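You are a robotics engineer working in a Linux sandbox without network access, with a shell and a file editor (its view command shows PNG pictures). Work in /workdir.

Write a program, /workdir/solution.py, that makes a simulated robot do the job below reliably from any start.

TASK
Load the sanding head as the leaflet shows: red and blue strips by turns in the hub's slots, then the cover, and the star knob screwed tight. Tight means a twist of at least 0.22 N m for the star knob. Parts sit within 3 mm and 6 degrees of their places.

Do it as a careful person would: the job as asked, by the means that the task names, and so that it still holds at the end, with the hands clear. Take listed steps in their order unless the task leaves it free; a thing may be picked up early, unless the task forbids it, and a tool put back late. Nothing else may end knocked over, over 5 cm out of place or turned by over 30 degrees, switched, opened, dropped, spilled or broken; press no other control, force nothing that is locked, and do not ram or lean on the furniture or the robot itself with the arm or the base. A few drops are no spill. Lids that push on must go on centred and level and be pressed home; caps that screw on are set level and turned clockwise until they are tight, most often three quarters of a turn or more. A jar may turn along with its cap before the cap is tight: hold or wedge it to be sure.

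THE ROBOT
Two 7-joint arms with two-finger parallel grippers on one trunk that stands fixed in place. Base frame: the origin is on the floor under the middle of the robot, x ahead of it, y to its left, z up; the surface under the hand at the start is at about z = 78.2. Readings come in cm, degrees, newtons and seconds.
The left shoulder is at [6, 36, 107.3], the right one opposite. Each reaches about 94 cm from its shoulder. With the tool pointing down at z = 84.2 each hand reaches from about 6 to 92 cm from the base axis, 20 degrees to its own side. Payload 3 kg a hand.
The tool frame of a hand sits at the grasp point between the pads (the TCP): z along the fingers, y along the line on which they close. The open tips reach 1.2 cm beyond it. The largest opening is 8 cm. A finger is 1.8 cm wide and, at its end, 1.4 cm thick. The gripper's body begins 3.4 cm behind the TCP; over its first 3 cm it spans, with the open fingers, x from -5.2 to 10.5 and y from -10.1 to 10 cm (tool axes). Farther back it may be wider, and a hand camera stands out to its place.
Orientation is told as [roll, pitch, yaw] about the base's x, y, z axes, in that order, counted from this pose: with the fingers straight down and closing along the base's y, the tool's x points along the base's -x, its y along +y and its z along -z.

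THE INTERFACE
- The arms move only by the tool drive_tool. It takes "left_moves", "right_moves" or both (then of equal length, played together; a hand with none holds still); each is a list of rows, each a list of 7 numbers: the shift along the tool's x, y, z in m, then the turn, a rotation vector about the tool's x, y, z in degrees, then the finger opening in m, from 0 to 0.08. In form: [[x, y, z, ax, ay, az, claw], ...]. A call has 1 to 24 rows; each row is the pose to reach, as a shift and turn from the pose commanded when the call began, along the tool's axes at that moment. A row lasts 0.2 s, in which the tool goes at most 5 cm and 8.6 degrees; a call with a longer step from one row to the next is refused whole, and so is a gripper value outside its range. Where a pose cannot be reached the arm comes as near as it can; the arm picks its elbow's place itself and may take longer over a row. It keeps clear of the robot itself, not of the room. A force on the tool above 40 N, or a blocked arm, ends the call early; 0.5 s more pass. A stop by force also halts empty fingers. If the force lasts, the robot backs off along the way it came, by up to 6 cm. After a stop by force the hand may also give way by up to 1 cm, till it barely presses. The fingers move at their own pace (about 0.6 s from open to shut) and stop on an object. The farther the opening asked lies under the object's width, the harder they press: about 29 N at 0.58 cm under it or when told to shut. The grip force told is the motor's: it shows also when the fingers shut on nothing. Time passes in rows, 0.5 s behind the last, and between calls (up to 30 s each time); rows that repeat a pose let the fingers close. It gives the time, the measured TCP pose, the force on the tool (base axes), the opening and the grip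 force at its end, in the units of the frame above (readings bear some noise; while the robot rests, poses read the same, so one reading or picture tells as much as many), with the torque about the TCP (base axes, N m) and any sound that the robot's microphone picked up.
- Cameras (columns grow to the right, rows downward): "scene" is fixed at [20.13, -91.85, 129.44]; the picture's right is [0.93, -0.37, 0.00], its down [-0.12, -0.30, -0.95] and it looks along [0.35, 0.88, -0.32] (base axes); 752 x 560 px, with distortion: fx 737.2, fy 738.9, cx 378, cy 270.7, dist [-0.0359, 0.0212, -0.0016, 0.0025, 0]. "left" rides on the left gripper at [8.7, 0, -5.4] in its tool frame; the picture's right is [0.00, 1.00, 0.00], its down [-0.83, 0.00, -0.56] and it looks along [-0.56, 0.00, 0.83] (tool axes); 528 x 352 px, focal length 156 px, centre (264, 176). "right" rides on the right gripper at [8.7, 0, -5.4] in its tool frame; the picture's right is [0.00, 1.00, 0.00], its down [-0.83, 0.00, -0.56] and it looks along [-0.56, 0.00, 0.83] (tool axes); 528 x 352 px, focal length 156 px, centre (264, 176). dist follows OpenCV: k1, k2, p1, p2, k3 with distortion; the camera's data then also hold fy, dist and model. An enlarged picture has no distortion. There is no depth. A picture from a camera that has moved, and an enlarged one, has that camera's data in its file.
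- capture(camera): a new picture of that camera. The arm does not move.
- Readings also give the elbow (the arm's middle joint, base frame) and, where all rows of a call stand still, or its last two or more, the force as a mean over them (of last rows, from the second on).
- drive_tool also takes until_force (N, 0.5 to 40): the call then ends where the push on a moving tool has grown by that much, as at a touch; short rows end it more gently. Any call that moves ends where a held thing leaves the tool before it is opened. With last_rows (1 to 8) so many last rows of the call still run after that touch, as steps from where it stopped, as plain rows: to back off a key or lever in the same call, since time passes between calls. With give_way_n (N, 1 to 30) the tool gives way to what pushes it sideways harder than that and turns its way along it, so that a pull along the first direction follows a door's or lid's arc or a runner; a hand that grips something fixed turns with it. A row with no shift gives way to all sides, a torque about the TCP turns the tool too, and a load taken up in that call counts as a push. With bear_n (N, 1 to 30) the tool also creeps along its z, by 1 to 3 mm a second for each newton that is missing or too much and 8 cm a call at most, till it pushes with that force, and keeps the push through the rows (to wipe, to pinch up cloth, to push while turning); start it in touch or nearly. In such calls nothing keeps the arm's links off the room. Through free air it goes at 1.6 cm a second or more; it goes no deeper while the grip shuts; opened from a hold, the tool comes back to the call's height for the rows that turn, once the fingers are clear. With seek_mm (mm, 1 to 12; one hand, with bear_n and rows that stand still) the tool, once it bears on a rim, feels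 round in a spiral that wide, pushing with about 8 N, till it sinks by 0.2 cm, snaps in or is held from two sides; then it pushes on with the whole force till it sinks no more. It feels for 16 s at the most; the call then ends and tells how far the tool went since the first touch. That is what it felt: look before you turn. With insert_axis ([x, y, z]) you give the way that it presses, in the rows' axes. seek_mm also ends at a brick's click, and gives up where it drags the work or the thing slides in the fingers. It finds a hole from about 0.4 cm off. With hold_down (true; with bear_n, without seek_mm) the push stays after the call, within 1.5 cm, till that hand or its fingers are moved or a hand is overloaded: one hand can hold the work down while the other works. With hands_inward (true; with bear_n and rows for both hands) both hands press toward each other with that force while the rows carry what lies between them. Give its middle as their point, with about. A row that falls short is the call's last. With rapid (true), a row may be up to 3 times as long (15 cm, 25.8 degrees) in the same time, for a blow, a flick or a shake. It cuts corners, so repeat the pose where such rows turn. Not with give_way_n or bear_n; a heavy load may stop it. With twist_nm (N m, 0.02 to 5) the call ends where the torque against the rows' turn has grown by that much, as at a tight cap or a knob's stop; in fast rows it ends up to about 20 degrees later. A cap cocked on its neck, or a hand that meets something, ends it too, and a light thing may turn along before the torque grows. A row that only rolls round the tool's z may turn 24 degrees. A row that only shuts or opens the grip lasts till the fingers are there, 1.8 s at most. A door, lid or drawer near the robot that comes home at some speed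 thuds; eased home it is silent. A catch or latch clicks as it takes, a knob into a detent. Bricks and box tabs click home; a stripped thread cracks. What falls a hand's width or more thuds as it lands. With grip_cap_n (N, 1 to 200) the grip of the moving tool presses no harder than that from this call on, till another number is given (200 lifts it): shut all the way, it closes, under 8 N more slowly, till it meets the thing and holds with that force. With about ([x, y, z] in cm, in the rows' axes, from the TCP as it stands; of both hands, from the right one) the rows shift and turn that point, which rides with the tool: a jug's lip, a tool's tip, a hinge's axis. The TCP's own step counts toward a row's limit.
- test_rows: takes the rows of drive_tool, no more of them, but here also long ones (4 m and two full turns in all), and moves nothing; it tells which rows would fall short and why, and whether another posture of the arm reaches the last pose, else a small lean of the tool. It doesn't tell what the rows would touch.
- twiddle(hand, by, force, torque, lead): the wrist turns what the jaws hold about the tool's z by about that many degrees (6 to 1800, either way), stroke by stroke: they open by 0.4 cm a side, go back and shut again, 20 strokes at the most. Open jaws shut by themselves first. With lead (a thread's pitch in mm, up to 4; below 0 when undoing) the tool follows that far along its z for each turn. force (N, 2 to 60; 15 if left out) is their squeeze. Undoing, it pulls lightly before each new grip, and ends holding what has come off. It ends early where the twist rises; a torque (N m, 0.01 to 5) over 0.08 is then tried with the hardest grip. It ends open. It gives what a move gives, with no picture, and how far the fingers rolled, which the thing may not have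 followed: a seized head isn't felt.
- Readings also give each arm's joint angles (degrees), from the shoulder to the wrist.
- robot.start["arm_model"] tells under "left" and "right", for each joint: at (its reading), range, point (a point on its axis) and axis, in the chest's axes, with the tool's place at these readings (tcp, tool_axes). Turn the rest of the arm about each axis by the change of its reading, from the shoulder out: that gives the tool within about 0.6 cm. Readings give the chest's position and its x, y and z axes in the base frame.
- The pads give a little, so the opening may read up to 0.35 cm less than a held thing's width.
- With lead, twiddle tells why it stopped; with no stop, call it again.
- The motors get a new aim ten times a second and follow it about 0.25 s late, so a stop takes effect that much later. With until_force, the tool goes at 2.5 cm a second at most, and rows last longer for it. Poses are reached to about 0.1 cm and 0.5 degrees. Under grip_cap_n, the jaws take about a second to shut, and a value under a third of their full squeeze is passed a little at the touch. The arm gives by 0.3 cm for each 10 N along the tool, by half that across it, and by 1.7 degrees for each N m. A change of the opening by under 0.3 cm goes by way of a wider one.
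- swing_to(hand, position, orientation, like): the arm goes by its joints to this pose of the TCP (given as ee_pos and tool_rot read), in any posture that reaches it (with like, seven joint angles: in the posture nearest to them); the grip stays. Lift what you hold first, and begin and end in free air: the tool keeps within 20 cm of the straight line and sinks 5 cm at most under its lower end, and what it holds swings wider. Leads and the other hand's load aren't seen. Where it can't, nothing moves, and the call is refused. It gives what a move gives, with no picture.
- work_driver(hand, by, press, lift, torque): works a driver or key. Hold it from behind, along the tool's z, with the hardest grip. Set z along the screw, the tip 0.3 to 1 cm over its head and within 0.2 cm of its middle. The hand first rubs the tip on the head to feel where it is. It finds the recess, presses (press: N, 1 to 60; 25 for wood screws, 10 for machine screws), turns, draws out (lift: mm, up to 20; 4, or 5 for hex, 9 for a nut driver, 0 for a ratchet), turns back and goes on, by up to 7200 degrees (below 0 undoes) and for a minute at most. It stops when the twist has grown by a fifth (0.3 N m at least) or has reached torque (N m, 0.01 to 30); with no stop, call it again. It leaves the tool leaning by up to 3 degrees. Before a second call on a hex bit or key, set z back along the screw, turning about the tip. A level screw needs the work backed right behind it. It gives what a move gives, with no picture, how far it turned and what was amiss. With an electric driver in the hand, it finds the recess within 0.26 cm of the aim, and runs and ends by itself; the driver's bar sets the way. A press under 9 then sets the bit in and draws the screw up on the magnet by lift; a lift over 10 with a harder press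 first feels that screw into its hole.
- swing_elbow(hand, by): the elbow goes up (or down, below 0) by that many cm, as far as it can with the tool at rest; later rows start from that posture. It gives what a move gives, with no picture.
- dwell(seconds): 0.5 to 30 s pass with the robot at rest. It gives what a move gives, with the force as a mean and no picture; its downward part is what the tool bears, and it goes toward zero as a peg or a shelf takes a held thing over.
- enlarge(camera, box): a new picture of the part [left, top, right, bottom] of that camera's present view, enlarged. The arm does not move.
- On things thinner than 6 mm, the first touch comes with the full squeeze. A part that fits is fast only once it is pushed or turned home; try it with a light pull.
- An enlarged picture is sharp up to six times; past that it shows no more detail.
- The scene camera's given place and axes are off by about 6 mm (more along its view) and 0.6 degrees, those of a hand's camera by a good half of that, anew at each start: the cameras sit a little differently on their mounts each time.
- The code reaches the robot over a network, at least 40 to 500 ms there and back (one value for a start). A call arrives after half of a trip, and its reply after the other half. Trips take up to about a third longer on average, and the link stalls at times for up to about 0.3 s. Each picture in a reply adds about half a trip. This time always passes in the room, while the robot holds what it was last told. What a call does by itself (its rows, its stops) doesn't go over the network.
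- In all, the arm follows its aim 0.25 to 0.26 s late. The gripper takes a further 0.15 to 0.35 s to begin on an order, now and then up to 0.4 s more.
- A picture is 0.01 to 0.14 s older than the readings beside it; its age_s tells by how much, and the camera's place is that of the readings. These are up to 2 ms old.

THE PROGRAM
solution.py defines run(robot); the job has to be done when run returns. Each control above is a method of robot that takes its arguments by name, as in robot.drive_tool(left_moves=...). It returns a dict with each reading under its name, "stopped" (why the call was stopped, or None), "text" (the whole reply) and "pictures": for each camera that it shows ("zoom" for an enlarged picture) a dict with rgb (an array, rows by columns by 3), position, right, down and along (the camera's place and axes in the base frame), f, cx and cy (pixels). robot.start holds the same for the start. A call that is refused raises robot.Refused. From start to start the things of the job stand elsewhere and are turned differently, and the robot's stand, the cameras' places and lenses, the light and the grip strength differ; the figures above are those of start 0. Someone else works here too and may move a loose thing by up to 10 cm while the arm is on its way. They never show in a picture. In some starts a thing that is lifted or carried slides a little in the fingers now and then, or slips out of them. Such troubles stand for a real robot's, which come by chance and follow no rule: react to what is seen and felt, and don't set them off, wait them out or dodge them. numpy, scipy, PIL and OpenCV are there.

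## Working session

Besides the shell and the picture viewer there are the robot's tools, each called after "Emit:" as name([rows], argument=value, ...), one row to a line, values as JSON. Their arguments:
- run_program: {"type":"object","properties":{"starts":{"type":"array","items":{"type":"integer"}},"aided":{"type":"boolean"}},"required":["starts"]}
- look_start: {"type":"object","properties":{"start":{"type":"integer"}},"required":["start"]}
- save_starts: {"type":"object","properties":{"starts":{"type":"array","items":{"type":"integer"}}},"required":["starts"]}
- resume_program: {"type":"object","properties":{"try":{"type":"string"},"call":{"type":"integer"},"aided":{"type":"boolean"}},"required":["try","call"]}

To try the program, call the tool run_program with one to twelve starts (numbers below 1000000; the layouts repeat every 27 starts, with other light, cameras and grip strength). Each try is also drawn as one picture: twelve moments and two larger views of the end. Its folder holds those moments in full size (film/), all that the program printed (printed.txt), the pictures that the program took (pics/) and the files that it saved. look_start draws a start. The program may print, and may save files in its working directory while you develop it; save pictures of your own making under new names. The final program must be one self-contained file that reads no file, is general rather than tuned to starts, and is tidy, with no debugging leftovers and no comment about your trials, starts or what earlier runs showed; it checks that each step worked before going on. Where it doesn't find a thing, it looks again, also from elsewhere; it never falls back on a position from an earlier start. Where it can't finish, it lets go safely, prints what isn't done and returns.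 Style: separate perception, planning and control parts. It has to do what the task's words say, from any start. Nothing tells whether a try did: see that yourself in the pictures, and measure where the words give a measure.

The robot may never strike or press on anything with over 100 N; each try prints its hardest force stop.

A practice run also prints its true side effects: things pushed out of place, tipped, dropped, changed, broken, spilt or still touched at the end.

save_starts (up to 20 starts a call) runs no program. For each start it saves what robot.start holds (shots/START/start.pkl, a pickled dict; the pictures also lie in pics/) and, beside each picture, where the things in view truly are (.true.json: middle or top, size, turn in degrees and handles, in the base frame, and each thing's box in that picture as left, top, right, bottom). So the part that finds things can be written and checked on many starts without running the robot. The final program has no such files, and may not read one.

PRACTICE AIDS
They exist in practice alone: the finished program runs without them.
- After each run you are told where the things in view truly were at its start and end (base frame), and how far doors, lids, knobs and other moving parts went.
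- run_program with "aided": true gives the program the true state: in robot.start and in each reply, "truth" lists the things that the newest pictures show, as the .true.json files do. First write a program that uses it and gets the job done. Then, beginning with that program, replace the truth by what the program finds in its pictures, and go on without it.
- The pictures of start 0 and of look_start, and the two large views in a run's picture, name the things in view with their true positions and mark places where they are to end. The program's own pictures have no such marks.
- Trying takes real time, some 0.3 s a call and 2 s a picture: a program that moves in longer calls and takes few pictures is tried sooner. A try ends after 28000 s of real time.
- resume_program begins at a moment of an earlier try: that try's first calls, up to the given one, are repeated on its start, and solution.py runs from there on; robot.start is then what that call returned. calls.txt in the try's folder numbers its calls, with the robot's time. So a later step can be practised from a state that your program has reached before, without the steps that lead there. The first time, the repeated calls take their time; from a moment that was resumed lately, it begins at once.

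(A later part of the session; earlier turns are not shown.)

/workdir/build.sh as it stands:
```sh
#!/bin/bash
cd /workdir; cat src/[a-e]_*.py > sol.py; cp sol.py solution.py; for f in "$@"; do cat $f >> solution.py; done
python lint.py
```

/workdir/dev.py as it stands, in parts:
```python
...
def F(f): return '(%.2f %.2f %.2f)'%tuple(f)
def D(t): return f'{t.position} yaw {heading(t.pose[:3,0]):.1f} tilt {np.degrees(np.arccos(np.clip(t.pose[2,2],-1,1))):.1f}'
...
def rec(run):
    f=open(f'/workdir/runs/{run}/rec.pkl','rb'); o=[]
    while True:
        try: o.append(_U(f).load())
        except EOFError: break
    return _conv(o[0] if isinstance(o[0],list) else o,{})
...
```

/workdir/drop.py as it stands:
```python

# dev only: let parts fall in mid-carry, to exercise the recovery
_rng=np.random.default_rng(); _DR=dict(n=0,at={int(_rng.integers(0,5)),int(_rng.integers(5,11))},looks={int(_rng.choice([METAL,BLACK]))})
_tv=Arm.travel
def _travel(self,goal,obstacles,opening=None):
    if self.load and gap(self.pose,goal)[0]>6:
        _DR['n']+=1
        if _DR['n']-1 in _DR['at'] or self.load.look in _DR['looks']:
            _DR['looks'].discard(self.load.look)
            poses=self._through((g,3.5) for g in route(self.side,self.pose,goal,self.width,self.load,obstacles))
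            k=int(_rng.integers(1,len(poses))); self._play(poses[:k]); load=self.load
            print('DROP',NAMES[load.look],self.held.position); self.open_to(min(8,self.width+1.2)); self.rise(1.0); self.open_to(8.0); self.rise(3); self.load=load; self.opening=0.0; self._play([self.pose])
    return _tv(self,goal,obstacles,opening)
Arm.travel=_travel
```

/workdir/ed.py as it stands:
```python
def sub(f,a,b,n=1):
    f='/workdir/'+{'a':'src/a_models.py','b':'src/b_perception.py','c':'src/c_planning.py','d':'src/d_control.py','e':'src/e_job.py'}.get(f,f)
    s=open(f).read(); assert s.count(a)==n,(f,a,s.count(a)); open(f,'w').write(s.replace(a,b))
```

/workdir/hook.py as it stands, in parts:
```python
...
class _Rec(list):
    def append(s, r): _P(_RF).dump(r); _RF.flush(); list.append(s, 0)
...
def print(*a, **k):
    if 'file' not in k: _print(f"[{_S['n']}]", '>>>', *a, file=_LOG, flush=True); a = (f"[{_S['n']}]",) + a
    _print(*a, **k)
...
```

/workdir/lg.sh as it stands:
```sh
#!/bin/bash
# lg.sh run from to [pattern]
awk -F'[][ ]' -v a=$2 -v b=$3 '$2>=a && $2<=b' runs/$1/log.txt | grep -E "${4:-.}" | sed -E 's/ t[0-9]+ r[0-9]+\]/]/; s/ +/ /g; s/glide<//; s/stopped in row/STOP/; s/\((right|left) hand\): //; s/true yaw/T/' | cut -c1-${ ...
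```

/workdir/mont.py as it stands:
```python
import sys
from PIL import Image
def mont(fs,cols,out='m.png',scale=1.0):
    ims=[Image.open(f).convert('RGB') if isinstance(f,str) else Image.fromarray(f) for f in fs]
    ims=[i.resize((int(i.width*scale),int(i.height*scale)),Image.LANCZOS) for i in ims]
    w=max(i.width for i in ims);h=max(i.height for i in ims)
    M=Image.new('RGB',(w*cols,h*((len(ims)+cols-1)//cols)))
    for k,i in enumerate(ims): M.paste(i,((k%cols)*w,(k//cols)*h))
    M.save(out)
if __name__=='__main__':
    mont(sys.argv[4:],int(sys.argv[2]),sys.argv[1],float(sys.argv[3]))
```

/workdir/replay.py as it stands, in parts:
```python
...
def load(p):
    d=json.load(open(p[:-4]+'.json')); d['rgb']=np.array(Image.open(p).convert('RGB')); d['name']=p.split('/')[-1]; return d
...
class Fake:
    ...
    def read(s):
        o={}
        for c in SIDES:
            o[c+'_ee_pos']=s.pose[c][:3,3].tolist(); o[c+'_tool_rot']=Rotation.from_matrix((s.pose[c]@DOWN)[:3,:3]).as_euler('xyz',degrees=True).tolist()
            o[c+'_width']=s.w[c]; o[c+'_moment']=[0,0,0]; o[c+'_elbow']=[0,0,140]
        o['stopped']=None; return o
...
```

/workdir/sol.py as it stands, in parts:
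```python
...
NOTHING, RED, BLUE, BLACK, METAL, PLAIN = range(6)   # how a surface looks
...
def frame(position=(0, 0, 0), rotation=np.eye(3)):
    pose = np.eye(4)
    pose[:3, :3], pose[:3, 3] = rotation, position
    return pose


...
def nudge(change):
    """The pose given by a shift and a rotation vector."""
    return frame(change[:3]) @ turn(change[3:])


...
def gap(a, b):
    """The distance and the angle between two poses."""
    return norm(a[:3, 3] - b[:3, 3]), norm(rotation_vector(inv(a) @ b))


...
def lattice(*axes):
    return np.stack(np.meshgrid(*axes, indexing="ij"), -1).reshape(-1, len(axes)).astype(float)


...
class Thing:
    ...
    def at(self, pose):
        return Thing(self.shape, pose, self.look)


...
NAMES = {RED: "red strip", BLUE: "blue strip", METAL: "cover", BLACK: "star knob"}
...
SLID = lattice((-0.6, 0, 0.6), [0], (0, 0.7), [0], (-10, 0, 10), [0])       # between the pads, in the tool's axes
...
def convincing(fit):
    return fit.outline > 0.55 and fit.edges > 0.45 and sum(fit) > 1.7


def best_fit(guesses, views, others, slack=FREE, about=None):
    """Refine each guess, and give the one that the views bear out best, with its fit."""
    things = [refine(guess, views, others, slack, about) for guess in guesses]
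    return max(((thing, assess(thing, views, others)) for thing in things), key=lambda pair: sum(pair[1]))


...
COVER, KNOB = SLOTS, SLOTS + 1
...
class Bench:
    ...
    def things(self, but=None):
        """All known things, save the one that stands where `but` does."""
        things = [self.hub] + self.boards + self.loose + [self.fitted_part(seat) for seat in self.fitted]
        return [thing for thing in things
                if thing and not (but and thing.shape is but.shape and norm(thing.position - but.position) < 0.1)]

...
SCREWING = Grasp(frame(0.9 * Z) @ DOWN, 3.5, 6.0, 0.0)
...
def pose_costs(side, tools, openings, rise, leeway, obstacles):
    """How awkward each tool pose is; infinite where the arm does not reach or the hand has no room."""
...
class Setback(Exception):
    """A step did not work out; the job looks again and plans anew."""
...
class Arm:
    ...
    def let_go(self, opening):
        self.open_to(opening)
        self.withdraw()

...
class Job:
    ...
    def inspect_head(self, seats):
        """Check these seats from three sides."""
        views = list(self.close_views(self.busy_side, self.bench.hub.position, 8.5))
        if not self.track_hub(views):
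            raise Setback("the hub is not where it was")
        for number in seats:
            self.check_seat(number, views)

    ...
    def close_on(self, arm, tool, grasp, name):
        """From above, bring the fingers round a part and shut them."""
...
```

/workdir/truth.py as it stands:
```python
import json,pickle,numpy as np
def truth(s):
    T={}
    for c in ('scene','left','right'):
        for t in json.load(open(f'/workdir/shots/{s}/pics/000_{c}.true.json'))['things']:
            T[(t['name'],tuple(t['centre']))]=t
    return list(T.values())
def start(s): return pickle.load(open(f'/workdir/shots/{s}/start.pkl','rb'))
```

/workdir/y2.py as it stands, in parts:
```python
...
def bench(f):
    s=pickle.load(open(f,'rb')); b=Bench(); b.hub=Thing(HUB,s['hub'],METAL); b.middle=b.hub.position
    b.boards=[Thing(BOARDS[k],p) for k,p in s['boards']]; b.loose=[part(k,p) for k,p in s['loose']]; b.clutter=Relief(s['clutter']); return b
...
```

```bash
cd /workdir && W=220 ./lg.sh 040_start7 58 100
```

```text
[58] travel<transfer r 18 [61.9, -19.69, 87.8] e w 1.69 F [-1.1, 0.7, 0.4] M [-0.02, 0.05, 0.02] q7 -53 elb 132 
[59] #19 sight red [ 61.77 -19.15 81.61] yaw -92.4 tilt 0.2 (0.69 0.77 1.00) moved 0.05 0.6 | err [-0.03 -0.05 0.01] T -92.0 tilt 0
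[60] feel<close_on<pick r 14 [61.76, -19.58, 83.32] e w 1.69 F [-0.8, -0.7, 0.4] M [0.0, 0.0, 0.04] q7 -49 elb 130 
[61] open_to<close_on<pick r 1 [61.75, -19.58, 83.33] e w 0.62 F [1.0, -0.1, -0.1] M [0.0, 0.04, 0.0] q7 -49 elb 130 
[62] rise<pick r 3 [61.74, -19.62, 85.66] e w 0.61 F [-1.0, 0.9, -0.4] M [0.01, -0.02, -0.02] q7 -50 elb 131 
[63] travel<put r 19 [61.77, -6.86, 91.9] e w 0.54 F [-6.2, -4.1, 2.0] M [-0.22, 0.26, -0.09] q7 22 elb 132 
[64] #20 track_load red [62.17 -6.74 89.78] yaw -162.0 tilt 0.9 (0.12 0.19 0.00) moved 0.35 0.6 | err [0.27 0.26 1.18] T -163.0 tilt 11
[64] #21 track_load+ red [61.54 -6.87 88.8 ] yaw -162.4 tilt 10.3 (0.44 0.46 0.82) moved 0.64 9.3 | err [-0.36 0.13 0.2 ] T -163.0 tilt 11
[64] #22 track_hub hub [67.51 -5.01 86.8 ] yaw -90.3 tilt 0.0 (0.91 0.91 1.00) moved 0.05 0.0 | err [ 0.01 -0.01 3. ] T -90.0 tilt 0
[65] insert<put r 2 [61.91, -6.7, 91.72] e w 0.54 F [-9.3, -5.0, 7.2] M [-0.21, 0.32, -0.1] q7 23 elb 132 
[66] feel<lower<insert r 24 [62.01, -6.75, 91.25] e w 0.55 F [-4.2, -3.8, 1.9] M [-0.17, 0.17, -0.09] q7 23 elb 132 STOP 6 the force on the to 
[67] insert<put<transfer r 2 [61.01, -7.21, 86.08] e w 0.55 F [0.2, 0.6, 5.3] M [0.04, -0.13, 0.0] q7 21 elb 131 
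[68] feel<lower<insert r 10 [61.06, -7.2, 86.11] e w 0.55 F [-0.9, -0.8, 0.8] M [-0.07, -0.02, -0.01] q7 21 elb 131 STOP 2 the force on the to 
[69] rise<put r 6 [61.06, -7.13, 91.91] e w 0.55 F [0.2, 0.5, 0.0] M [0.0, -0.01, -0.01] q7 18 elb 133 
[70] travel<put r 5 [62.04, -6.82, 91.96] e w 0.54 F [0.0, -0.8, 0.4] M [0.0, 0.01, 0.01] q7 22 elb 132 
[71] #23 track_load red [62.07 -6.88 89.91] yaw -162.6 tilt 0.6 (0.22 0.35 0.02) moved 0.55 0.8 | err [0.17 0.12 1.31] T -163.0 tilt 16
[71] #24 track_load+ red [61.41 -6.96 89. ] yaw -162.4 tilt 10.0 (0.45 0.42 0.88) moved 0.54 0.2 | err [-0.49 0.04 0.4 ] T -163.0 tilt 16
[71] #25 track_hub hub [67.53 -5.01 86.81] yaw -90.2 tilt 0.0 (0.97 0.97 0.96) moved 0.02 0.1 | err [ 0.03 -0.01 3.01] T -90.0 tilt 0
[72] insert<put r 2 [62.04, -6.84, 91.35] e w 0.54 F [-2.7, -1.9, 0.6] M [-0.07, 0.08, -0.02] q7 22 elb 132 
[73] feel<lower<insert r 24 [62.0, -6.87, 91.18] e w 0.54 F [-3.2, -1.7, 1.3] M [-0.08, 0.1, -0.05] q7 22 elb 132 STOP 5 the force on the to 
[74] insert<put<transfer r 2 [61.23, -7.27, 86.23] e w 0.54 F [-0.3, 0.0, 0.8] M [0.02, -0.04, -0.01] q7 25 elb 131 STOP 2 it sank and bears a 
[75] feel<lower<insert r 9 [61.26, -7.24, 86.25] e w 0.54 F [-0.4, 0.0, 0.6] M [-0.01, 0.03, 0.01] q7 25 elb 131 STOP 3 the force on the to 
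[76] rise<put r 6 [61.29, -7.34, 91.88] e w 0.54 F [-0.5, 1.2, -0.5] M [0.02, 0.01, 0.02] q7 22 elb 133 
[77] travel<put r 4 [62.02, -6.77, 91.92] e w 0.54 F [0.0, 0.5, 0.3] M [0.01, -0.03, -0.02] q7 21 elb 132 
[78] #26 track_load red [61.83 -6.85 89.94] yaw -162.3 tilt 0.5 (0.26 0.40 0.02) moved 0.70 0.7 | err [-0.07 0.05 1.34] T -163.0 tilt 16
[78] #27 track_load+ red [61.41 -6.89 88.93] yaw -162.1 tilt 10.2 (0.46 0.45 0.86) moved 0.54 0.5 | err [-0.49 0.01 0.33] T -163.0 tilt 16
[78] #28 track_hub hub [67.52 -4.98 86.81] yaw -90.3 tilt 0.0 (0.93 0.93 0.96) moved 0.04 0.1 | err [0.02 0.02 3.01] T -90.0 tilt 0
[79] insert<put r 2 [61.99, -6.71, 91.34] e w 0.54 F [-3.0, -0.7, 0.2] M [0.0, 0.13, 0.02] q7 22 elb 132 
[80] feel<lower<insert r 24 [61.94, -6.69, 91.09] e w 0.54 F [-3.3, -1.2, 0.7] M [-0.02, 0.13, 0.01] q7 22 elb 131 STOP 6 the force on the to 
[81] insert<put<transfer r 2 [61.07, -6.95, 86.14] e w 0.54 F [-0.1, -0.8, 1.3] M [-0.01, -0.06, -0.02] q7 28 elb 131 STOP 2 it sank and bears a 
[82] feel<lower<insert r 9 [61.1, -6.89, 86.22] e w 0.54 F [-1.3, 1.5, 2.4] M [-0.01, 0.01, -0.01] q7 27 elb 131 STOP 3 the force on the to 
[83] rise<put r 6 [61.08, -6.97, 91.81] e w 0.54 F [-0.4, 0.4, -0.6] M [-0.04, 0.02, 0.01] q7 24 elb 133 
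[84] travel<put r 19 [61.78, -19.48, 85.78] e w 0.53 F [-0.8, 0.3, 1.8] M [-0.05, 0.0, -0.05] q7 -53 elb 132 
[85] #29 track_load red [ 61.75 -19.2 83.4 ] yaw -92.7 tilt 0.2 (0.31 0.47 0.02) moved 0.68 0.2 | err [-0.05 0.4 1. ] T -93.0 tilt 16
[85] #30 track_load+ red [ 61.75 -19.84 82.65] yaw -93.0 tilt 10.2 (0.65 0.67 0.89) moved 0.64 1.2 | err [-0.05 -0.24 0.25] T -93.0 tilt 16
[86] insert<put r 3 [61.8, -19.34, 86.45] e w 0.53 F [-0.7, -0.2, -0.6] M [0.01, -0.01, 0.0] q7 -62 elb 131 
[87] feel<lower<insert r 15 [61.84, -19.31, 85.14] e w 0.53 F [0.7, 0.7, 0.0] M [0.01, -0.02, -0.02] q7 -62 elb 130 STOP 10 the force on the t 
[88] feel<set_down<put_back r 24 [61.84, -19.31, 85.14] e w 0.53 F [0.3, 0.7, -0.5] M [-0.03, -0.07, 0.0] q7 -62 elb 131 STOP 2 the force on the to 
[89] open_to<let_go<set_down r 1 [61.75, -19.24, 85.14] e w 1.52 F [0.7, 0.5, -0.6] M [0.02, 0.02, 0.0] q7 -62 elb 131 
[90] withdraw<let_go r 5 [61.91, -19.22, 89.59] e w 1.52 F [-0.4, -0.3, 0.1] M [0.01, 0.01, 0.01] q7 -64 elb 133 
[90] >>> Setback: the red strip did not go into its place.
[91] travel<wide_views r 24 [70.42, -13.05, 101.22] e w 7.98 F [0.4, -0.2, -0.7] M [-0.01, -0.01, -0.02] q7 35 elb 134 
[92] travel<wide_views r 2 [70.51, -12.96, 101.21] e w 7.98 F [-0.1, -0.1, 0.1] M [-0.01, -0.01, 0.01] q7 36 elb 133 
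[94] travel<wide_views r 7 [70.42, -24.92, 101.14] e w 7.98 F [0.7, 1.3, 0.1] M [0.02, -0.01, 0.01] q7 22 elb 135 
[96] travel<wide_views r 8 [70.48, -37.02, 101.31] e w 7.98 F [0.6, 0.0, 0.0] M [0.02, -0.04, -0.02] q7 6 elb 136 
[98] travel<wide_views r 9 [57.43, -36.96, 99.16] e w 7.98 F [0.3, -0.9, -0.3] M [-0.01, -0.02, -0.01] q7 -1 elb 139 
[100] travel<wide_views r 8 [57.34, -24.96, 99.16] e w 7.98 F [-0.3, 0.2, -0.4] M [0.0, -0.04, -0.01] q7 13 elb 139 
```

```bash
cd /workdir && W=200 ./lg.sh 040_start20 328 350; echo; W=200 ./lg.sh 040_start20 565 584; echo; W=200 ./lg.sh 040_start5 387 410 '#|>>>'; echo;  W=200 ./lg.sh 040_start7 461 485 '#|>>>'
```

```text
[328] travel<transfer r 24 [83.87, -22.83, 88.08] e w 6.12 F [-0.3, -1.0, 0.9] M [-0.04, 0.0, -0.01] q7 26 elb 122 
[329] travel<transfer r 1 [83.56, -23.06, 88.07] e w 6.12 F [-0.5, -0.2, -1.4] M [0.01, -0.01, 0.01] q7 26 elb 123 
[330] #81 sight blue [ 83.59 -22.98 81.55] yaw -92.6 tilt 0.0 (0.96 0.93 0.98) moved 0.11 0.8 | err [-0.11 0.02 -0.05] T -92.0 tilt 0
[331] feel<close_on<pick r 14 [83.56, -23.18, 83.55] e w 6.12 F [-0.6, -0.2, 0.0] M [-0.02, 0.0, 0.02] q7 26 elb 120 
[332] open_to<close_on<pick r 1 [83.56, -23.17, 83.59] e w 5.13 F [0.0, -0.2, -0.1] M [-0.01, -0.02, 0.0] q7 26 elb 120 
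[333] rise<pick r 4 [83.48, -23.07, 85.89] e w 5.13 F [-0.1, 0.5, -0.1] M [-0.01, -0.01, 0.02] q7 25 elb 122 
[334] travel<put r 17 [81.5, -10.94, 92.52] e w 5.13 F [0.6, 1.0, -0.1] M [0.01, -0.04, 0.04] q7 -33 elb 122 
[335] #82 track_load blue [ 81.47 -10.87 90.46] yaw -34.6 tilt 0.4 (0.98 0.97 0.91) moved 0.08 0.4 | err [-0.03 0.03 -0.04] T -34.0 tilt 1
[335] #83 track_hub hub [77.04 -7.92 86.77] yaw -71.4 tilt 0.0 (1.00 1.00 1.00) moved 0.10 0.4 | err [-0.06 -0.02 2.97] T -71.0 tilt 0
[336] insert<put r 2 [81.41, -11.15, 91.6] e w 5.13 F [-0.6, -0.9, -0.5] M [0.04, 0.01, -0.01] q7 -32 elb 121 
[337] feel<lower<insert r 13 [81.25, -11.1, 91.21] e w 5.13 F [-0.5, 0.1, 0.0] M [-0.01, 0.02, 0.05] q7 -32 elb 122 STOP 6 the force on the to 
[338] insert<put<transfer r 2 [81.39, -11.34, 88.23] e w 5.13 F [-0.6, -0.8, 0.9] M [-0.03, 0.03, -0.03] q7 -32 elb 120 STOP 2 the force on the to 
[339] feel<lower<insert r 1 [81.4, -11.33, 88.23] e w 5.13 F [-1.2, -2.0, 0.0] M [-0.01, 0.06, 0.09] q7 -32 elb 120 
[340] open_to<let_go<transfer r 1 [81.4, -11.3, 88.25] e w 6.14 F [1.0, 0.8, 1.1] M [0.03, 0.04, 0.0] q7 -32 elb 120 
[341] withdraw<let_go r 5 [81.4, -11.48, 92.77] e w 6.14 F [0.4, 0.5, 0.2] M [0.01, 0.0, -0.01] q7 -32 elb 122 
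[342] #84 check_seat blue [ 81.48 -11.15 84. ] yaw -38.2 tilt 0.3 (0.83 0.74 1.00) moved 0.30 2.8 | err [ 0.08 0.15 -0.2 ] T -37.0 tilt 1
[342] PLAN #85 left w5.2 c3.0 blue [85.17 11. 81.54] yaw -89.1 tilt 0.2 -> 9 lean 20/20 spare 3.6/1.8 roll -72/-69 1s
[343] travel<park r 24 [42.23, -49.76, 103.84] e w 6.14 F [0.1, -0.4, -0.8] M [0.03, 0.01, 0.0] q7 -57 elb 139 
[344] travel<park r 2 [41.95, -49.97, 104.24] e w 6.14 F [0.2, -0.7, 0.0] M [-0.03, -0.02, -0.02] q7 -57 elb 139 
[345] travel<transfer l 24 [85.44, 11.03, 104.37] e w 6.1 F [-0.9, -0.4, -0.3] M [0.03, 0.0, 0.0] q7 36 elb 122 
[346] travel<transfer l 6 [84.91, 11.06, 87.98] e w 6.1 F [1.1, -0.8, 0.6] M [0.0, 0.01, 0.01] q7 40 elb 116 
[347] #86 sight blue [85.42 11.24 81.53] yaw -86.3 tilt 0.2 (0.98 0.90 0.95) moved 0.35 2.8 | err [ 0.02 0.04 -0.07] T -86.0 tilt 0
[348] feel<close_on<pick l 14 [85.46, 11.15, 83.65] e w 6.1 F [-0.1, 0.4, -1.0] M [-0.02, -0.03, -0.02] q7 42 elb 114 
[349] open_to<close_on<pick l 1 [85.46, 11.14, 83.65] e w 5.13 F [-0.6, -0.4, -0.1] M [0.02, -0.02, 0.02] q7 42 elb 114 
[350] rise<pick l 4 [85.36, 11.25, 86.05] e w 5.13 F [-0.4, 0.3, -0.5] M [-0.01, 0.01, 0.0] q7 41 elb 115 

[565] spin_down<screw_tight r 12 [71.94, -4.91, 90.61] e w 3.48 F [0.4, -2.1, 0.5] M [-0.02, -0.01, -0.06] q7 76 elb 125 STOP 12 the torque grew by 
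[566] tighten<screw_tight r 8 [71.94, -4.9, 90.61] e w 3.5 F [-7.0, -4.2, 20.0] M [-0.14, 0.24, 0.02] q7 76 elb 125 
[567] tighten<screw_tight r 4 [71.93, -4.91, 90.61] e w 3.5 F [-8.4, -4.1, 19.8] M [-0.13, 0.22, 0.09] q7 79 elb 125 
[568] tighten<screw_tight r 4 [71.93, -4.92, 90.61] e w 3.5 F [-7.2, -3.6, 18.3] M [-0.12, 0.22, 0.13] q7 82 elb 125 
[569] tighten<screw_tight r 4 [71.92, -4.92, 90.6] e w 3.5 F [-7.7, -5.0, 18.9] M [-0.16, 0.09, 0.17] q7 85 elb 125 
[570] tighten<screw_tight r 4 [71.91, -4.92, 90.6] e w 3.5 F [-7.9, -4.4, 21.7] M [-0.17, 0.24, 0.25] q7 88 elb 125 
[571] tighten<screw_tight r 4 [71.9, -4.93, 90.59] e w 3.49 F [-8.8, -5.6, 21.2] M [-0.06, 0.33, 0.28] q7 92 elb 125 
[572] tighten<screw_tight r 4 [71.9, -4.93, 90.58] e w 3.5 F [-9.0, -5.6, 21.4] M [-0.13, 0.04, 0.4] q7 95 elb 125 
[573] tighten<screw_tight r 4 [71.89, -4.93, 90.57] e w 3.5 F [-11.7, -8.4, 20.6] M [0.14, 0.15, 0.42] q7 98 elb 125 
[574] tighten<screw_tight r 4 [71.86, -4.9, 90.55] e w 3.5 F [-9.8, -6.6, 19.6] M [-0.14, 0.15, 0.6] q7 101 elb 125 
[575] open_to<let_go<screw_tight r 1 [71.86, -4.9, 90.55] e w 6.01 F [-0.5, 0.1, 0.3] M [0.0, 0.05, -0.01] q7 101 elb 125 
[576] withdraw<let_go r 5 [71.85, -4.82, 94.0] e w 6.01 F [-0.6, -1.0, 0.6] M [0.0, -0.02, -0.04] q7 102 elb 126 
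[577] travel<close_views r 11 [73.5, -2.24, 93.71] e w 7.97 F [1.1, -0.2, 0.1] M [0.01, 0.01, -0.02] q7 59 elb 123 
[579] travel<close_views r 21 [75.62, -6.06, 93.84] e w 7.97 F [0.1, 0.8, 0.9] M [0.01, -0.03, -0.04] q7 -40 elb 123 
[581] travel<close_views r 21 [71.57, -7.73, 93.74] e w 7.97 F [-0.8, -0.2, -0.5] M [0.02, -0.01, -0.03] q7 -137 elb 127 
[582] #135 track_hub cove [71.84 -4.69 87.59] yaw -82.5 tilt 0.1 (0.90 0.81 0.90) moved 0.11 0.6 | err [-0.06 0.01 -0.01] T -23.0 tilt 0
[582] #136 check_seat star [71.76 -4.73 89.64] yaw -79.9 tilt 0.2 (0.88 0.87 1.00) moved 0.11 3.5 | err [-0.04 -0.03 -0.06] T 40.0 tilt 0
[583] travel<close_views r 4 [71.68, -7.72, 93.85] e w 7.97 F [-0.4, -0.7, 0.3] M [0.01, 0.01, 0.01] q7 -137 elb 126 

[388] PLAN #105 left w2.8 c0.0 cove [80. 32.08 79.93] yaw -1.4 tilt 0.1 -> 10 lean 5/5 spare 7.6/10.0 roll 2/-47 0s
[390] #106 sight cove [79.88 32.48 79.93] yaw -43.0 tilt 0.1 (0.06 0.06 0.00) moved 0.42 3.3 | err [7.38 1.08 0.03] T 163.0 tilt 0
[390] #107 sight+ cove [79.61 33.77 79.94] yaw -41.2 tilt 0.7 (0.14 0.18 0.00) moved 0.59 5.2 | err [7.11 2.37 0.04] T 163.0 tilt 0
[390] >>> Setback: the cover is not where it was.
[402] #108 places 4 [(0.38, 72.6, 31.0, 79.6), (0.25, 72.1, 7.0, 87.5), (0.11, 89.1, 19.0, 83.2), (0.07, 90.6, 9.5, 81.7), (0.06, 90.6, -4.0, 81.7), (0.06, 94.1, -6.0, 80.6)]
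[408] #109 recognise
[408] #110 recognise cove [72.3 31.37 79.94] yaw -180.0 tilt 0.1 (1.00 0.91 1.00) moved 0.11 180.0 | err [ 0. -0.03 0.04] T 163.0 tilt 0
[408] #111 recognise cove [72.3 31.37 79.94] yaw 179.6 tilt 0.1 (1.00 0.90 1.00) moved 0.00 0.5 | err [ 0. -0.03 0.04] T 163.0 tilt 0
[408] #112 recognise cove [72.3 31.37 79.94] yaw 179.5 tilt 0.1 (1.00 0.91 1.00) moved 0.00 0.1 | err [ 0. -0.03 0.04] T 163.0 tilt 0
[408] PLAN #113 left w2.8 c0.0 cove [72.3 31.37 79.94] yaw 179.5 tilt 0.1 -> 10 lean 0/0 spare 14.0/8.3 roll 12/-2 0s
[410] #114 sight cove [72.3 31.38 79.94] yaw -61.2 tilt 0.2 (1.00 0.91 0.99) moved 0.02 0.7 | err [-0. -0.02 0.04] T 163.0 tilt 0

[462] PLAN #125 left w2.8 c0.0 cove [63.17 20.68 79.9 ] yaw 176.7 tilt 0.1 -> 10 lean 0/0 spare 21.3/6.8 roll 3/-2 0s
[465] #126 sight cove [62.28 21.44 79.9 ] yaw -65.5 tilt 0.2 (0.02 0.01 0.00) moved 1.17 2.2 | err [-7.72 -0.06 0. ] T 102.0 tilt 0
[465] #127 sight+ cove [65.18 19.7 79.89] yaw -65.5 tilt 0.7 (0.05 0.04 0.25) moved 0.99 2.3 | err [-4.82 -1.8 -0.01] T 102.0 tilt 0
[465] >>> Setback: the cover is not where it was.
[477] #128 places 4 [(0.37, 73.0, 21.5, 79.6), (0.27, 65.0, -1.5, 87.5), (0.09, 85.0, -14.0, 81.7), (0.09, 89.0, -16.0, 80.6), (0.08, 85.5, -4.0, 81.7), (0.06, 76.5, -3.0, 89.2)]
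[483] #129 recognise
[483] #130 recognise cove [72.75 21.79 79.92] yaw -179.4 tilt 0.2 (1.00 0.91 1.00) moved 0.14 119.8 | err [ 0.05 -0.01 0.02] T 101.0 tilt 0
[483] #131 recognise cove [72.75 21.79 79.92] yaw -179.9 tilt 0.2 (1.00 0.91 1.00) moved 0.00 0.5 | err [ 0.05 -0.01 0.02] T 101.0 tilt 0
[483] #132 recognise cove [72.75 21.79 79.93] yaw 180.0 tilt 0.2 (1.00 0.91 1.00) moved 0.00 0.1 | err [ 0.05 -0.01 0.03] T 101.0 tilt 0
[483] PLAN #133 left w2.8 c0.0 cove [72.75 21.79 79.93] yaw 180.0 tilt 0.2 -> 10 lean 0/0 spare 12.3/6.8 roll 3/-2 0s
[485] #134 sight cove [72.73 21.79 79.89] yaw -58.7 tilt 0.3 (1.00 0.96 1.00) moved 0.04 1.3 | err [ 0.03 -0.01 -0.01] T 101.0 tilt 0
```

```bash
cd /workdir && cat dev.py | head -70; grep -h "insert<put<" runs/0[23]*/log.txt runs/040*/log.txt | grep " 2 \[" | grep -E "w 5\.[01]" | sed -E 's/.*elb [0-9]+//' | sort | uniq -c | sort -rn | head
```

```text
from sol import *
import pickle,time
from mont import mont
from lib0 import rot_of
from truth import truth,start
np.set_printoptions(precision=2,suppress=True,linewidth=170)
def oldview(x,fix=np.zeros(6)):
    side=x[1]; r=x[2]; pics=x[3]['pictures']; tool=frame(r[side+'_ee_pos'],rot_of(r[side+'_tool_rot']))
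    v=View(pics.get('zoom') or pics[side],nudge(fix),gripper_things(tool,r[side+'_width'])); v.tool=tool; return v
def overlay(v,things,others=(),k=2):
    im=cv2.resize(v.rgb,None,fx=k,fy=k,interpolation=cv2.INTER_CUBIC)
    for t in things:
        _,px,_,side=visible_edges(t,v,[o for o in list(others)+list(things) if o is not t])
        for p,s in zip(px,side): cv2.circle(im,tuple(np.round((p+.5)*k-.5).astype(int).tolist()),1 if k>1 else 0,(0,255,0) if s else (255,255,0),-1)
    return im
def F(f): return '(%.2f %.2f %.2f)'%tuple(f)
def D(t): return f'{t.position} yaw {heading(t.pose[:3,0]):.1f} tilt {np.degrees(np.arccos(np.clip(t.pose[2,2],-1,1))):.1f}'
def reliefim(r): return cv2.applyColorMap(np.clip((r.heights-77)*14,0,255).astype(np.uint8),cv2.COLORMAP_TURBO)[...,::-1].copy()
_SH = {'hub': HUB, 'finger': FINGER, 'palm': PALM, **{f's{k}': v for k, v in SHAPES.items()}, **{f'b{k}': v for k, v in BOARDS.items()}}
class _U(pickle.Unpickler):
    def persistent_load(self,k): return _SH[k]
def _conv(o,memo):
    if id(o) in memo: return memo[id(o)]
    r=o
    if isinstance(o,dict):
        d={k:_conv(v,memo) for k,v in o.items()}; k=d.pop('_',None); r=d
        if k in('View','Thing'): r=object.__new__(globals()[k]); r.__dict__.update(d)
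        elif k=='Relief': r=Relief(np.where(d['heights']<78.3,np.float32(BENCH_Z),d['heights'].astype(np.float32)))
    elif isinstance(o,(list,tuple)): r=type(o)(_conv(v,memo) for v in o)
    memo[id(o)]=r; return r
def rec(run):
    f=open(f'/workdir/runs/{run}/rec.pkl','rb'); o=[]
    while True:
        try: o.append(_U(f).load())
        except EOFError: break
    return _conv(o[0] if isinstance(o[0],list) else o,{})
def evim(v,look): return np.repeat(((v.evidence(look)+1)*127).astype(np.uint8)[...,None],3,2)
      9    
      8  stopped in row 2 (left hand): it sank and bears ag  
      5  stopped in row 2 (right hand): it sank and bears a  
      1  stopped in row 2 (right hand): the force on the to  
```

```bash
cd /workdir && grep -c "track_load+" runs/0[234]*/log.txt | grep -v ":0" | tr '\n' ' '; grep -h "track_load+" runs/0[34]*/log.txt | sed -E 's/ +/ /g' | cut -c1-190 | head -60
```

```text
runs/021_start62/log.txt:2 runs/021_start75/log.txt:1 runs/027_start65/log.txt:1 runs/027_start72/log.txt:1 runs/029_start60/log.txt:3 runs/029_start76/log.txt:2 runs/029_start77/log.txt:1 runs/029_start79/log.txt:1 runs/029_start80/log.txt:1 runs/030_start78/log.txt:1 runs/032_start104/log.txt:1 runs/032_start105/log.txt:1 runs/032_start107/log.txt:1 runs/033_start86/log.txt:6 runs/033_start93/log.txt:2 runs/035_start85/log.txt:1 runs/036_start94/log.txt:1 runs/036_start99/log.txt:2 runs/039_start118/log.txt:1 runs/039_start121/log.txt:1 runs/040_start0/log.txt:2 runs/040_start20/log.txt:1 runs/040_start5/log.txt:2 runs/040_start7/log.txt:6 [393 t999 r1193] #32 track_load+ star [57.31 0.24 91.69] yaw 44.8 tilt 0.5 (0.71 0.68 0.99) moved 0.18 9.3 | err [-0.09 0.04 -0.11] true yaw -75.0 tilt 0
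[92 t252 r319] #31 track_load+ red [69.32 -5.49 89.38] yaw 126.2 tilt 1.4 (0.93 0.93 1.00) moved 0.24 1.2
[135 t343 r446] #45 track_load+ red [52.59 -0.16 79.84] yaw 45.5 tilt 90.2 (0.71 0.73 0.98) moved 0.05 0.4
[199 t504 r675] #66 track_load+ blue [67.43 5.51 89.54] yaw 90.0 tilt 0.5 (0.99 0.89 1.00) moved 0.18 0.4
[221 t535 r672] #70 track_load+ blue [75.73 0.83 90.28] yaw -53.9 tilt 12.1 (0.59 0.50 0.99) moved 0.15 11.9 | err [-0.57 -0.37 -0.22] true yaw -53.0 tilt 149
[228 t555 r712] #74 track_load+ blue [75.79 1.05 90.28] yaw -52.8 tilt 11.6 (0.50 0.44 1.00) moved 0.11 1.9 | err [-0.71 -0.55 -0.32] true yaw -52.0 tilt 141
[233 t564 r728] #78 track_load+ blue [75.17 0.53 89.97] yaw -52.9 tilt 5.9 (0.46 0.39 0.98) moved 0.16 4.0 | err [-1.43 -1.17 -0.83] true yaw -52.0 tilt 136
[238 t578 r748] #82 track_load+ blue [76.64 13.61 82.9 ] yaw -10.3 tilt 89.5 (0.42 0.35 0.92) moved 0.17 3.3 | err [ 0.04 -0.89 1.8 ] true yaw -10.0 tilt 145
[243 t587 r765] #84 track_load+ blue [76.2 12.51 82.63] yaw -10.3 tilt 92.8 (0.57 0.49 0.75) moved 0.52 0.9 | err [-0.2 -1.39 1.43] true yaw -10.0 tilt 119
[368 t884 r1149] #129 track_load+ cove [72.36 5.05 91.33] yaw -74.7 tilt 0.5 (0.58 0.77 0.74) moved 0.09 0.1 | err [-0.04 0.15 0.03] true yaw 178.0 tilt 1
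[386 t1041 r1317] #140 track_load+ star [47.63 0.03 81.11] yaw -177.5 tilt 88.6 (0.75 0.75 0.80) moved 0.07 1.2 | err [ 0.03 -0.17 0.01] true yaw -180.0 tilt 90
[402 t1078 r1365] #144 track_load+ star [67.4 10.08 91.73] yaw -89.7 tilt 0.8 (0.74 0.81 0.96) moved 0.18 11.0 | err [-0.2 0.28 -0.17] true yaw -30.0 tilt 1
[372 t937 r960] #14 track_load+ cove [52.54 -0.38 83.73] yaw -91.3 tilt 76.9 (0.73 0.35 1.00) moved 0.21 10.5 | err [ 0.04 -0.28 -0.37] true yaw 16.0 tilt 77
[415 t1028 r1289] #141 track_load+ star [47.53 -8.01 81.11] yaw 44.7 tilt 90.0 (0.68 0.68 1.00) moved 0.07 0.2 | err [ 0.03 -0.11 0.11] true yaw 45.0 tilt 90
[98 t256 r366] #33 track_load+ red [67.6 4.61 90.32] yaw -90.0 tilt 0.6 (0.84 0.82 0.65) moved 0.12 0.4 | err [0. 0.01 0.02] true yaw -90.0 tilt 1
[161 t408 r525] #51 track_load+ red [64.19 14.37 90.19] yaw 126.2 tilt 0.2 (0.80 0.84 0.68) moved 0.10 0.1 | err [-0.11 0.07 -0.01] true yaw 126.0 tilt 0
[90 t222 r254] #31 track_load+ red [64.39 -0.88 90.27] yaw 125.6 tilt 0.1 (0.83 0.85 0.58) moved 0.10 0.2 | err [-0.01 -0.08 -0.03] true yaw 126.0 tilt 0
[215 t598 r672] #68 track_load+ blue [67.49 5.35 89.47] yaw 90.0 tilt 1.6 (0.90 0.89 1.00) moved 0.13 1.7 | err [-0.01 0.05 0.07] true yaw 90.0 tilt 3
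[188 t455 r543] #48 track_load+ red [60.98 11.09 90.19] yaw 138.3 tilt 0.3 (0.78 0.83 0.80) moved 0.12 0.3 | err [ 0.08 -0.11 -0.01] true yaw 139.0 tilt 0
[388 t920 r1195] #107 track_load+ cove [60.96 11.54 90.91] yaw -76.5 tilt 0.5 (0.77 0.78 0.60) moved 0.07 0.3 | err [-0.04 0.04 0.01] true yaw 156.0 tilt 1
[89 t228 r272] #29 track_load+ red [ 74.28 -21.94 83.94] yaw -92.0 tilt 0.4 (0.81 0.85 0.56) moved 0.01 0.8 | err [-0.12 -0.04 -0.06] true yaw -92.0 tilt 0
[177 t428 r520] #43 track_load+ red [70.88 1.79 90.25] yaw -88.7 tilt 0.4 (0.77 0.77 0.83) moved 0.16 9.8 | err [ 0.08 0.09 -0.05] true yaw -89.0 tilt 0
[209 t512 r651] #54 track_load+ red [67.47 11.2 90.27] yaw 127.8 tilt 0.1 (0.76 0.78 0.52) moved 0.07 0.2 | err [ 0.07 -0.1 0.07] true yaw 128.0 tilt 1
[64 t165 r201] #21 track_load+ red [61.54 -6.87 88.8 ] yaw -162.4 tilt 10.3 (0.44 0.46 0.82) moved 0.64 9.3 | err [-0.36 0.13 0.2 ] true yaw -163.0 tilt 11
[71 t183 r223] #24 track_load+ red [61.41 -6.96 89. ] yaw -162.4 tilt 10.0 (0.45 0.42 0.88) moved 0.54 0.2 | err [-0.49 0.04 0.4 ] true yaw -163.0 tilt 16
[78 t199 r247] #27 track_load+ red [61.41 -6.89 88.93] yaw -162.1 tilt 10.2 (0.46 0.45 0.86) moved 0.54 0.5 | err [-0.49 0.01 0.33] true yaw -163.0 tilt 16
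[85 t219 r275] #30 track_load+ red [ 61.75 -19.84 82.65] yaw -93.0 tilt 10.2 (0.65 0.67 0.89) moved 0.64 1.2 | err [-0.05 -0.24 0.25] true yaw -93.0 tilt 16
[264 t587 r751] #63 track_load+ red [69.22 -5.01 89.38] yaw -4.4 tilt 0.5 (0.84 0.85 0.87) moved 0.20 0.3 | err [ 0.02 -0.01 -0.02] true yaw -4.0 tilt 2
[333 t724 r902] #76 track_load+ red [63.45 -1.75 89.31] yaw 154.9 tilt 1.0 (0.87 0.88 0.57) moved 0.21 1.1 | err [-0.05 0.05 0.01] true yaw 155.0 tilt 2
```

```bash
cd /workdir && cat > z2.py <<'E'
from dev import *
import sys
cases=[]
for run,ids in (('040_start7',[20,23,26,29]),('033_start86',[69,73,77,81,83]),('035_start85',[13]),('040_start5',[42])):
    R=rec(run)
    for i in ids:
        if R[i][1]=='track_load': cases.append((run,i,R[i]))
def tr(T,t):
    T=T.get('things') if isinstance(T,dict) else T
    name={RED:'red',BLUE:'blue',METAL:'cover',BLACK:'knob'}[t.look]
    x=min([x for x in T if name in x['name']],key=lambda x:norm(x['centre']-t.position)); return f"err {t.position-x['centre']} T{x['tilt']}"
for name,slack,ch in (('old',(0.3,0.05,0.3,0.3,1,0.3),SLID),('loose',(0.6,0.05,0.6,0.3,8,0.3),SLID),('loose+',(0.6,0.05,0.6,0.3,8,0.3),lattice((-0.6,0,0.6),[0],(0,0.7,1.4),[0],(-15,0,15),[0])),('loose++',(0.6,0.08,0.6,1.5,8,1.5),lattice((-0.7,0,0.7),[0],(0,0.7,1.4),[0],(-24,-12,0,12,24),[0]))):
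    print(name)
    for run,i,(_,who,n,guesses,views,others,_s,about,t,T) in cases:
        th=guesses[0]; t0=time.time()
        s,f=best_fit([th.at(about@nudge(c)@inv(about)@th.pose) for c in ch],views,others,slack,about)
        print(' ',run,i,D(s)[-22:],F(f),convincing(f),tr(T,s),'%.1fs'%(time.time()-t0))
E
python z2.py
```

```text
old
  040_start7 20 ] yaw -162.4 tilt 10.3 (0.44 0.46 0.82) False err [-0.36  0.13  0.2 ] T11 1.8s
  040_start7 23 ] yaw -162.4 tilt 10.0 (0.45 0.42 0.88) False err [-0.49  0.04  0.4 ] T16 1.7s
  040_start7 26 ] yaw -162.1 tilt 10.2 (0.46 0.45 0.86) False err [-0.49  0.01  0.33] T16 1.7s
  040_start7 29 5] yaw -93.0 tilt 10.2 (0.65 0.67 0.89) True err [-0.05 -0.24  0.25] T16 1.2s
  033_start86 69 8] yaw -53.9 tilt 12.1 (0.59 0.50 0.99) True err [-0.57 -0.37 -0.22] T149 1.6s
  033_start86 73 8] yaw -52.8 tilt 11.6 (0.50 0.44 1.00) False err [-0.71 -0.55 -0.32] T141 1.7s
  033_start86 77 97] yaw -52.9 tilt 5.9 (0.46 0.39 0.98) False err [-1.43 -1.17 -0.83] T136 1.6s
  033_start86 81  ] yaw -10.3 tilt 89.5 (0.42 0.35 0.92) False err [ 0.04 -0.89  1.8 ] T145 2.2s
  033_start86 83 3] yaw -10.3 tilt 92.8 (0.57 0.49 0.75) True err [-0.2  -1.39  1.43] T119 2.2s
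  035_start85 13 3] yaw -91.3 tilt 76.9 (0.73 0.35 1.00) False err [ 0.04 -0.28 -0.37] T77 0.6s
  040_start5 42 25] yaw -88.7 tilt 0.4 (0.77 0.77 0.83) True err [ 0.08  0.09 -0.05] T0 1.7s
loose
  040_start7 20 ] yaw -162.4 tilt 12.6 (0.28 0.35 0.92) False err [-1.45 -0.3   1.01] T11 1.5s
  040_start7 23 ] yaw -162.4 tilt 11.4 (0.39 0.39 0.88) False err [-0.82 -0.1   0.63] T16 1.6s
  040_start7 26 ] yaw -162.1 tilt 15.5 (0.53 0.56 0.89) False err [-0.24  0.07  0.12] T16 1.7s
  040_start7 29 2] yaw -93.1 tilt 15.2 (0.68 0.76 0.94) True err [-0.04 -0.1   0.12] T16 1.1s
  033_start86 69 23] yaw -53.5 tilt 8.0 (0.71 0.65 0.98) True err [-0.79 -0.39 -1.27] T149 1.7s
  033_start86 73 8] yaw -53.2 tilt 17.2 (0.54 0.41 1.00) False err [-1.07 -0.84 -0.82] T141 1.7s
  033_start86 77 7] yaw -52.6 tilt 21.0 (0.50 0.41 1.00) False err [-0.47 -0.49 -0.23] T136 1.6s
  033_start86 81 6] yaw -10.2 tilt 88.4 (0.47 0.39 0.95) False err [-0.15 -1.67  1.86] T145 2.1s
  033_start86 83 22] yaw -9.7 tilt 60.7 (0.94 0.95 0.65) True err [0.07 0.05 0.02] T119 2.2s
  035_start85 13 6] yaw -91.1 tilt 73.3 (0.69 0.50 0.95) True err [ 0.05 -0.38  1.36] T77 0.7s
  040_start5 42 28] yaw -88.7 tilt 0.4 (0.78 0.78 0.82) True err [ 0.08  0.07 -0.02] T0 1.8s
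loose+
  040_start7 20 ] yaw -162.5 tilt 10.0 (0.41 0.46 0.84) False err [-0.08  0.22  0.01] T11 2.3s
  040_start7 23 ] yaw -162.4 tilt 11.4 (0.39 0.39 0.88) False err [-0.82 -0.1   0.63] T16 2.3s
  040_start7 26 ] yaw -162.1 tilt 15.7 (0.51 0.55 0.90) False err [-0.06  0.13  0.01] T16 2.4s
  040_start7 29 5] yaw -93.2 tilt 15.8 (0.69 0.78 0.96) True err [-0.03  0.02  0.05] T16 1.6s
  033_start86 69 6] yaw -53.3 tilt 30.9 (0.95 0.92 1.00) True err [ 0.01  0.04 -0.04] T149 2.6s
  033_start86 73 2] yaw -53.0 tilt 15.6 (0.63 0.52 1.00) True err [-0.84 -0.47 -3.18] T141 2.5s
  033_start86 77 5] yaw -52.7 tilt 25.5 (0.49 0.44 0.99) False err [ 0.69  0.39 -1.15] T136 2.5s
  033_start86 81 9] yaw -10.3 tilt 89.3 (0.48 0.39 0.93) False err [ 0.03 -0.76  1.79] T145 3.3s
  033_start86 83 22] yaw -9.7 tilt 60.7 (0.95 0.95 0.65) True err [0.07 0.05 0.02] T119 3.2s
  035_start85 13 6] yaw -91.1 tilt 73.4 (0.73 0.50 0.95) True err [ 0.04 -0.38  1.36] T77 0.8s
  040_start5 42 25] yaw -88.7 tilt 1.4 (0.77 0.74 0.95) True err [ 0.08  0.1  -0.05] T0 2.4s
loose++
  040_start7 20 ] yaw -162.9 tilt 11.2 (0.93 0.90 0.93) True err [-0.01  0.03  0.01] T11 4.0s
  040_start7 23 ] yaw -163.1 tilt 16.1 (0.92 0.93 0.95) True err [0.01 0.03 0.07] T16 4.0s
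  040_start7 26 ] yaw -162.7 tilt 15.8 (0.93 0.93 0.96) True err [-0.04  0.05  0.  ] T16 4.1s
  040_start7 29 3] yaw -93.3 tilt 15.7 (0.68 0.77 0.96) True err [-0.03  0.05  0.03] T16 2.6s
  033_start86 69 7] yaw -52.7 tilt 30.9 (0.98 0.94 1.00) True err [-0.    0.04 -0.03] T149 4.1s
  033_start86 73 4] yaw -52.3 tilt 39.3 (1.00 0.89 1.00) True err [0.02 0.01 0.04] T141 4.0s
  033_start86 77  ] yaw -51.8 tilt 29.3 (0.59 0.49 1.00) True err [-0.25 -0.36 -0.2 ] T136 4.0s
  033_start86 81  ] yaw -11.1 tilt 89.3 (0.48 0.39 0.92) False err [ 0.01 -0.77  1.8 ] T145 5.1s
  033_start86 83 22] yaw -9.7 tilt 60.7 (0.94 0.95 0.65) True err [0.07 0.05 0.02] T119 5.0s
  035_start85 13 6] yaw -91.2 tilt 73.3 (0.73 0.50 0.96) True err [ 0.04 -0.38  1.36] T77 1.3s
  040_start5 42 27] yaw -88.7 tilt 0.8 (0.77 0.77 0.85) True err [ 0.08  0.08 -0.03] T0 3.8s
```

```bash
cd /workdir && python - <<'E'
from ed import sub
sub('b','''LEVEL = (1.0, 1.0, 1.0, 1, 1, 10)
''','''LEVEL = (1.0, 1.0, 1.0, 1, 1, 10)
GRIPPED = (0.3, 0.05, 0.3, 0.3, 1, 0.3)     # between the pads, in the tool's axes
SLIDING = (0.6, 0.08, 0.6, 1.5, 8, 1.5)
''')
sub('b','''SLID = lattice((-0.6, 0, 0.6), [0], (0, 0.7), [0], (-10, 0, 10), [0])       # between the pads, in the tool's axes
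''','''SLID = lattice((-0.7, 0, 0.7), [0], (0, 0.7, 1.4), [0], range(-24, 25, 12), [0])
''')
sub('b','''def track(thing, views, others, slack, changes, about=None):
    """The thing as the views show it near its supposed pose, with its fit."""
    about = frame(thing.position) if about is None else about
    seen, fit = best_fit([thing], views, others, slack, about)
    if sum(fit) < 2.4:
        guesses = [thing.at(about @ nudge(change) @ inv(about) @ thing.pose) for change in changes]
        rival, rival_fit = best_fit(guesses, views, others, slack, about)
        if sum(rival_fit) > sum(fit) + 0.1:
            return rival, rival_fit
    return seen, fit
''','''def displaced(thing, changes, about):
    return [thing.at(about @ nudge(change) @ inv(about) @ thing.pose) for change in changes]


def track(thing, views, others, slack, changes, about=None):
    """The thing as the views show it near its supposed pose, with its fit."""
    about = frame(thing.position) if about is None else about
    seen, fit = best_fit([thing], views, others, slack, about)
    if sum(fit) < 2.4:
        rival, rival_fit = best_fit(displaced(thing, changes, about), views, others, slack, about)
        if sum(rival_fit) > sum(fit) + 0.1:
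            return rival, rival_fit
    return seen, fit


def track_held(thing, view, others, tool):
    """A held part as the view shows it, should it have slid or turned between the pads."""
    seen, fit = best_fit([thing], [view], others, GRIPPED, tool)
    if sum(fit) < 2.4:
        rival, rival_fit = best_fit(displaced(thing, SLID, tool), [view], others, SLIDING, tool)
        if sum(rival_fit) > max(2.3, sum(fit) + 0.2):
            return rival
    return seen if convincing(fit) else thing
''')
sub('e','''        seen, fit = track(arm.held, [view], self.bench.things(), (0.3, 0.05, 0.3, 0.3, 1.0, 0.3), SLID, arm.pose)
        if convincing(fit):
            arm.load = seen.at(inv(arm.pose) @ seen.pose)
''','''        seen = track_held(arm.held, view, self.bench.things(), arm.pose)
        arm.load = seen.at(inv(arm.pose) @ seen.pose)
''')
sub('e','''            home = goal @ inv(arm.load.pose)
''','''            home = goal @ inv(arm.load.pose)
            if gap(home, above)[1] > 8 and not can_put(arm.side, home, arm.width + 1.0, place, obstacles):
                raise Setback(f"the {NAMES[arm.load.look]} has turned too far in the fingers")
''')
sub('c','''def cheapest(tools,''','''def can_put(side, tool, opening, place, obstacles):
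    return np.isfinite(pose_costs(side, tool[None], [opening], place.depth + 1.0, place.leeway + 0.3, obstacles)[0])


def cheapest(tools,''')
sub('e','''            arm.let_go(SCREWING.opening)
        self.inspect_head([KNOB])
''','''            arm.let_go(SCREWING.opening)
            self.inspect_head([KNOB])
''')
sub('e','''        self.close_on(arm, plan.tool, plan.grasp, "head")
''','''        self.hub_lost = True                     # until it is seen again
        self.close_on(arm, plan.tool, plan.grasp, "head")
''')
sub('d','bear_n=8, seek_mm=4','bear_n=6, seek_mm=4')
E
./build.sh; cat > z3.py <<'E'
from dev import *
import glob,re
def tr(T,t):
    T=T.get('things') if isinstance(T,dict) else T
    if not T: return ''
    name={RED:'red',BLUE:'blue',METAL:'cover',BLACK:'knob'}[t.look]
    x=min([x for x in T if name in x['name']],key=lambda x:norm(x['centre']-t.position)); return f"err {t.position-x['centre']} T{x['tilt']}"
for f in sorted(glob.glob('runs/0[234]*/log.txt')):
    if 'track_load+' not in open(f).read(): continue
    run=f.split('/')[1]
    try: R=rec(run)
    except Exception as e: continue
    for i,r in enumerate(R):
        if r[1]=='track_load+':
            _,who,n,guesses,views,others,_s,about,t,T=R[i-1]
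            s=track_held(guesses[0],views[0],others,about)
            if gap(s.pose,t.pose)[0]>1e-3: print(run,i,s.look,D(s)[-10:],'kept' if s is guesses[0] else 'rival',tr(T,s),'| first',tr(T,t))
E
python z3.py
```

```text
027_start65 61 2 9 tilt 2.7 rival  | first 
029_start60 37 1 1 tilt 1.4 rival err [-0.04 -0.04  0.11] T2 | first err [-0.01 -0.06  0.54] T2
029_start60 56 1  tilt 79.8 rival err [ 0.   -0.02  0.16] T100 | first err [-0.01 -0.01  0.53] T100
029_start79 49 1 9 tilt 0.2 kept err [0.09 0.02 0.04] T0 | first err [ 0.02 -0.04 -0.12] T0
029_start80 43 1 7 tilt 0.6 rival err [-0.01 -0.1   0.01] T0 | first err [ 0.06 -0.2   0.4 ] T0
032_start104 31 1 2 tilt 1.4 rival  | first 
032_start105 45 1  tilt 90.1 rival  | first 
032_start107 66 2 0 tilt 0.5 rival  | first 
033_start86 70 2  tilt 30.9 rival err [-0.    0.04 -0.03] T149 | first err [-0.99 -0.65 -0.6 ] T149
033_start86 74 2  tilt 39.3 rival err [0.02 0.01 0.04] T141 | first err [-0.92 -0.75 -0.13] T141
033_start86 78 2 4 tilt 0.5 kept err [-1.08 -0.91 -0.59] T136 | first err [-1.02 -0.9  -0.34] T136
033_start86 82 2  tilt 82.8 kept err [ 0.01 -0.85  1.38] T145 | first err [ 0.02 -0.65  1.19] T145
033_start86 84 2  tilt 60.7 rival err [0.07 0.05 0.02] T119 | first err [ 0.1  -0.14  0.85] T119
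035_start85 14 4  tilt 76.4 kept err [ 0.03  0.18 -0.02] T77 | first err [ 0.05  0.19 -0.28] T77
039_start121 68 2 0 tilt 2.5 rival err [-0.01  0.03  0.06] T3 | first err [-0.01 -0.21  0.75] T3
040_start20 29 1 0 tilt 0.5 rival err [-0.12 -0.04 -0.02] T0 | first err [-0.12 -0.06 -0.05] T0
040_start7 21 1  tilt 11.2 rival err [-0.01  0.03  0.01] T11 | first err [0.27 0.26 1.18] T11
040_start7 24 1  tilt 16.1 rival err [0.01 0.03 0.07] T16 | first err [0.17 0.12 1.31] T16
040_start7 27 1  tilt 15.8 rival err [-0.04  0.05  0.  ] T16 | first err [-0.07  0.05  1.34] T16
040_start7 30 1  tilt 15.7 rival err [-0.03  0.05  0.03] T16 | first err [-0.05  0.4   1.  ] T16
040_start7 63 1 5 tilt 1.3 rival err [ 0.   -0.   -0.02] T2 | first err [ 0.07 -0.02  0.48] T2
040_start7 76 1 9 tilt 1.9 rival err [-0.03  0.04 -0.01] T2 | first err [ 0.08 -0.01  0.4 ] T2
```

```bash
cd /workdir && sed -i 's/_SV=dict(at=.*$/_SV=dict(at={11,12})/' shove.py && ./build.sh hook.py shove.py drop.py
```

```text
(no output)
```

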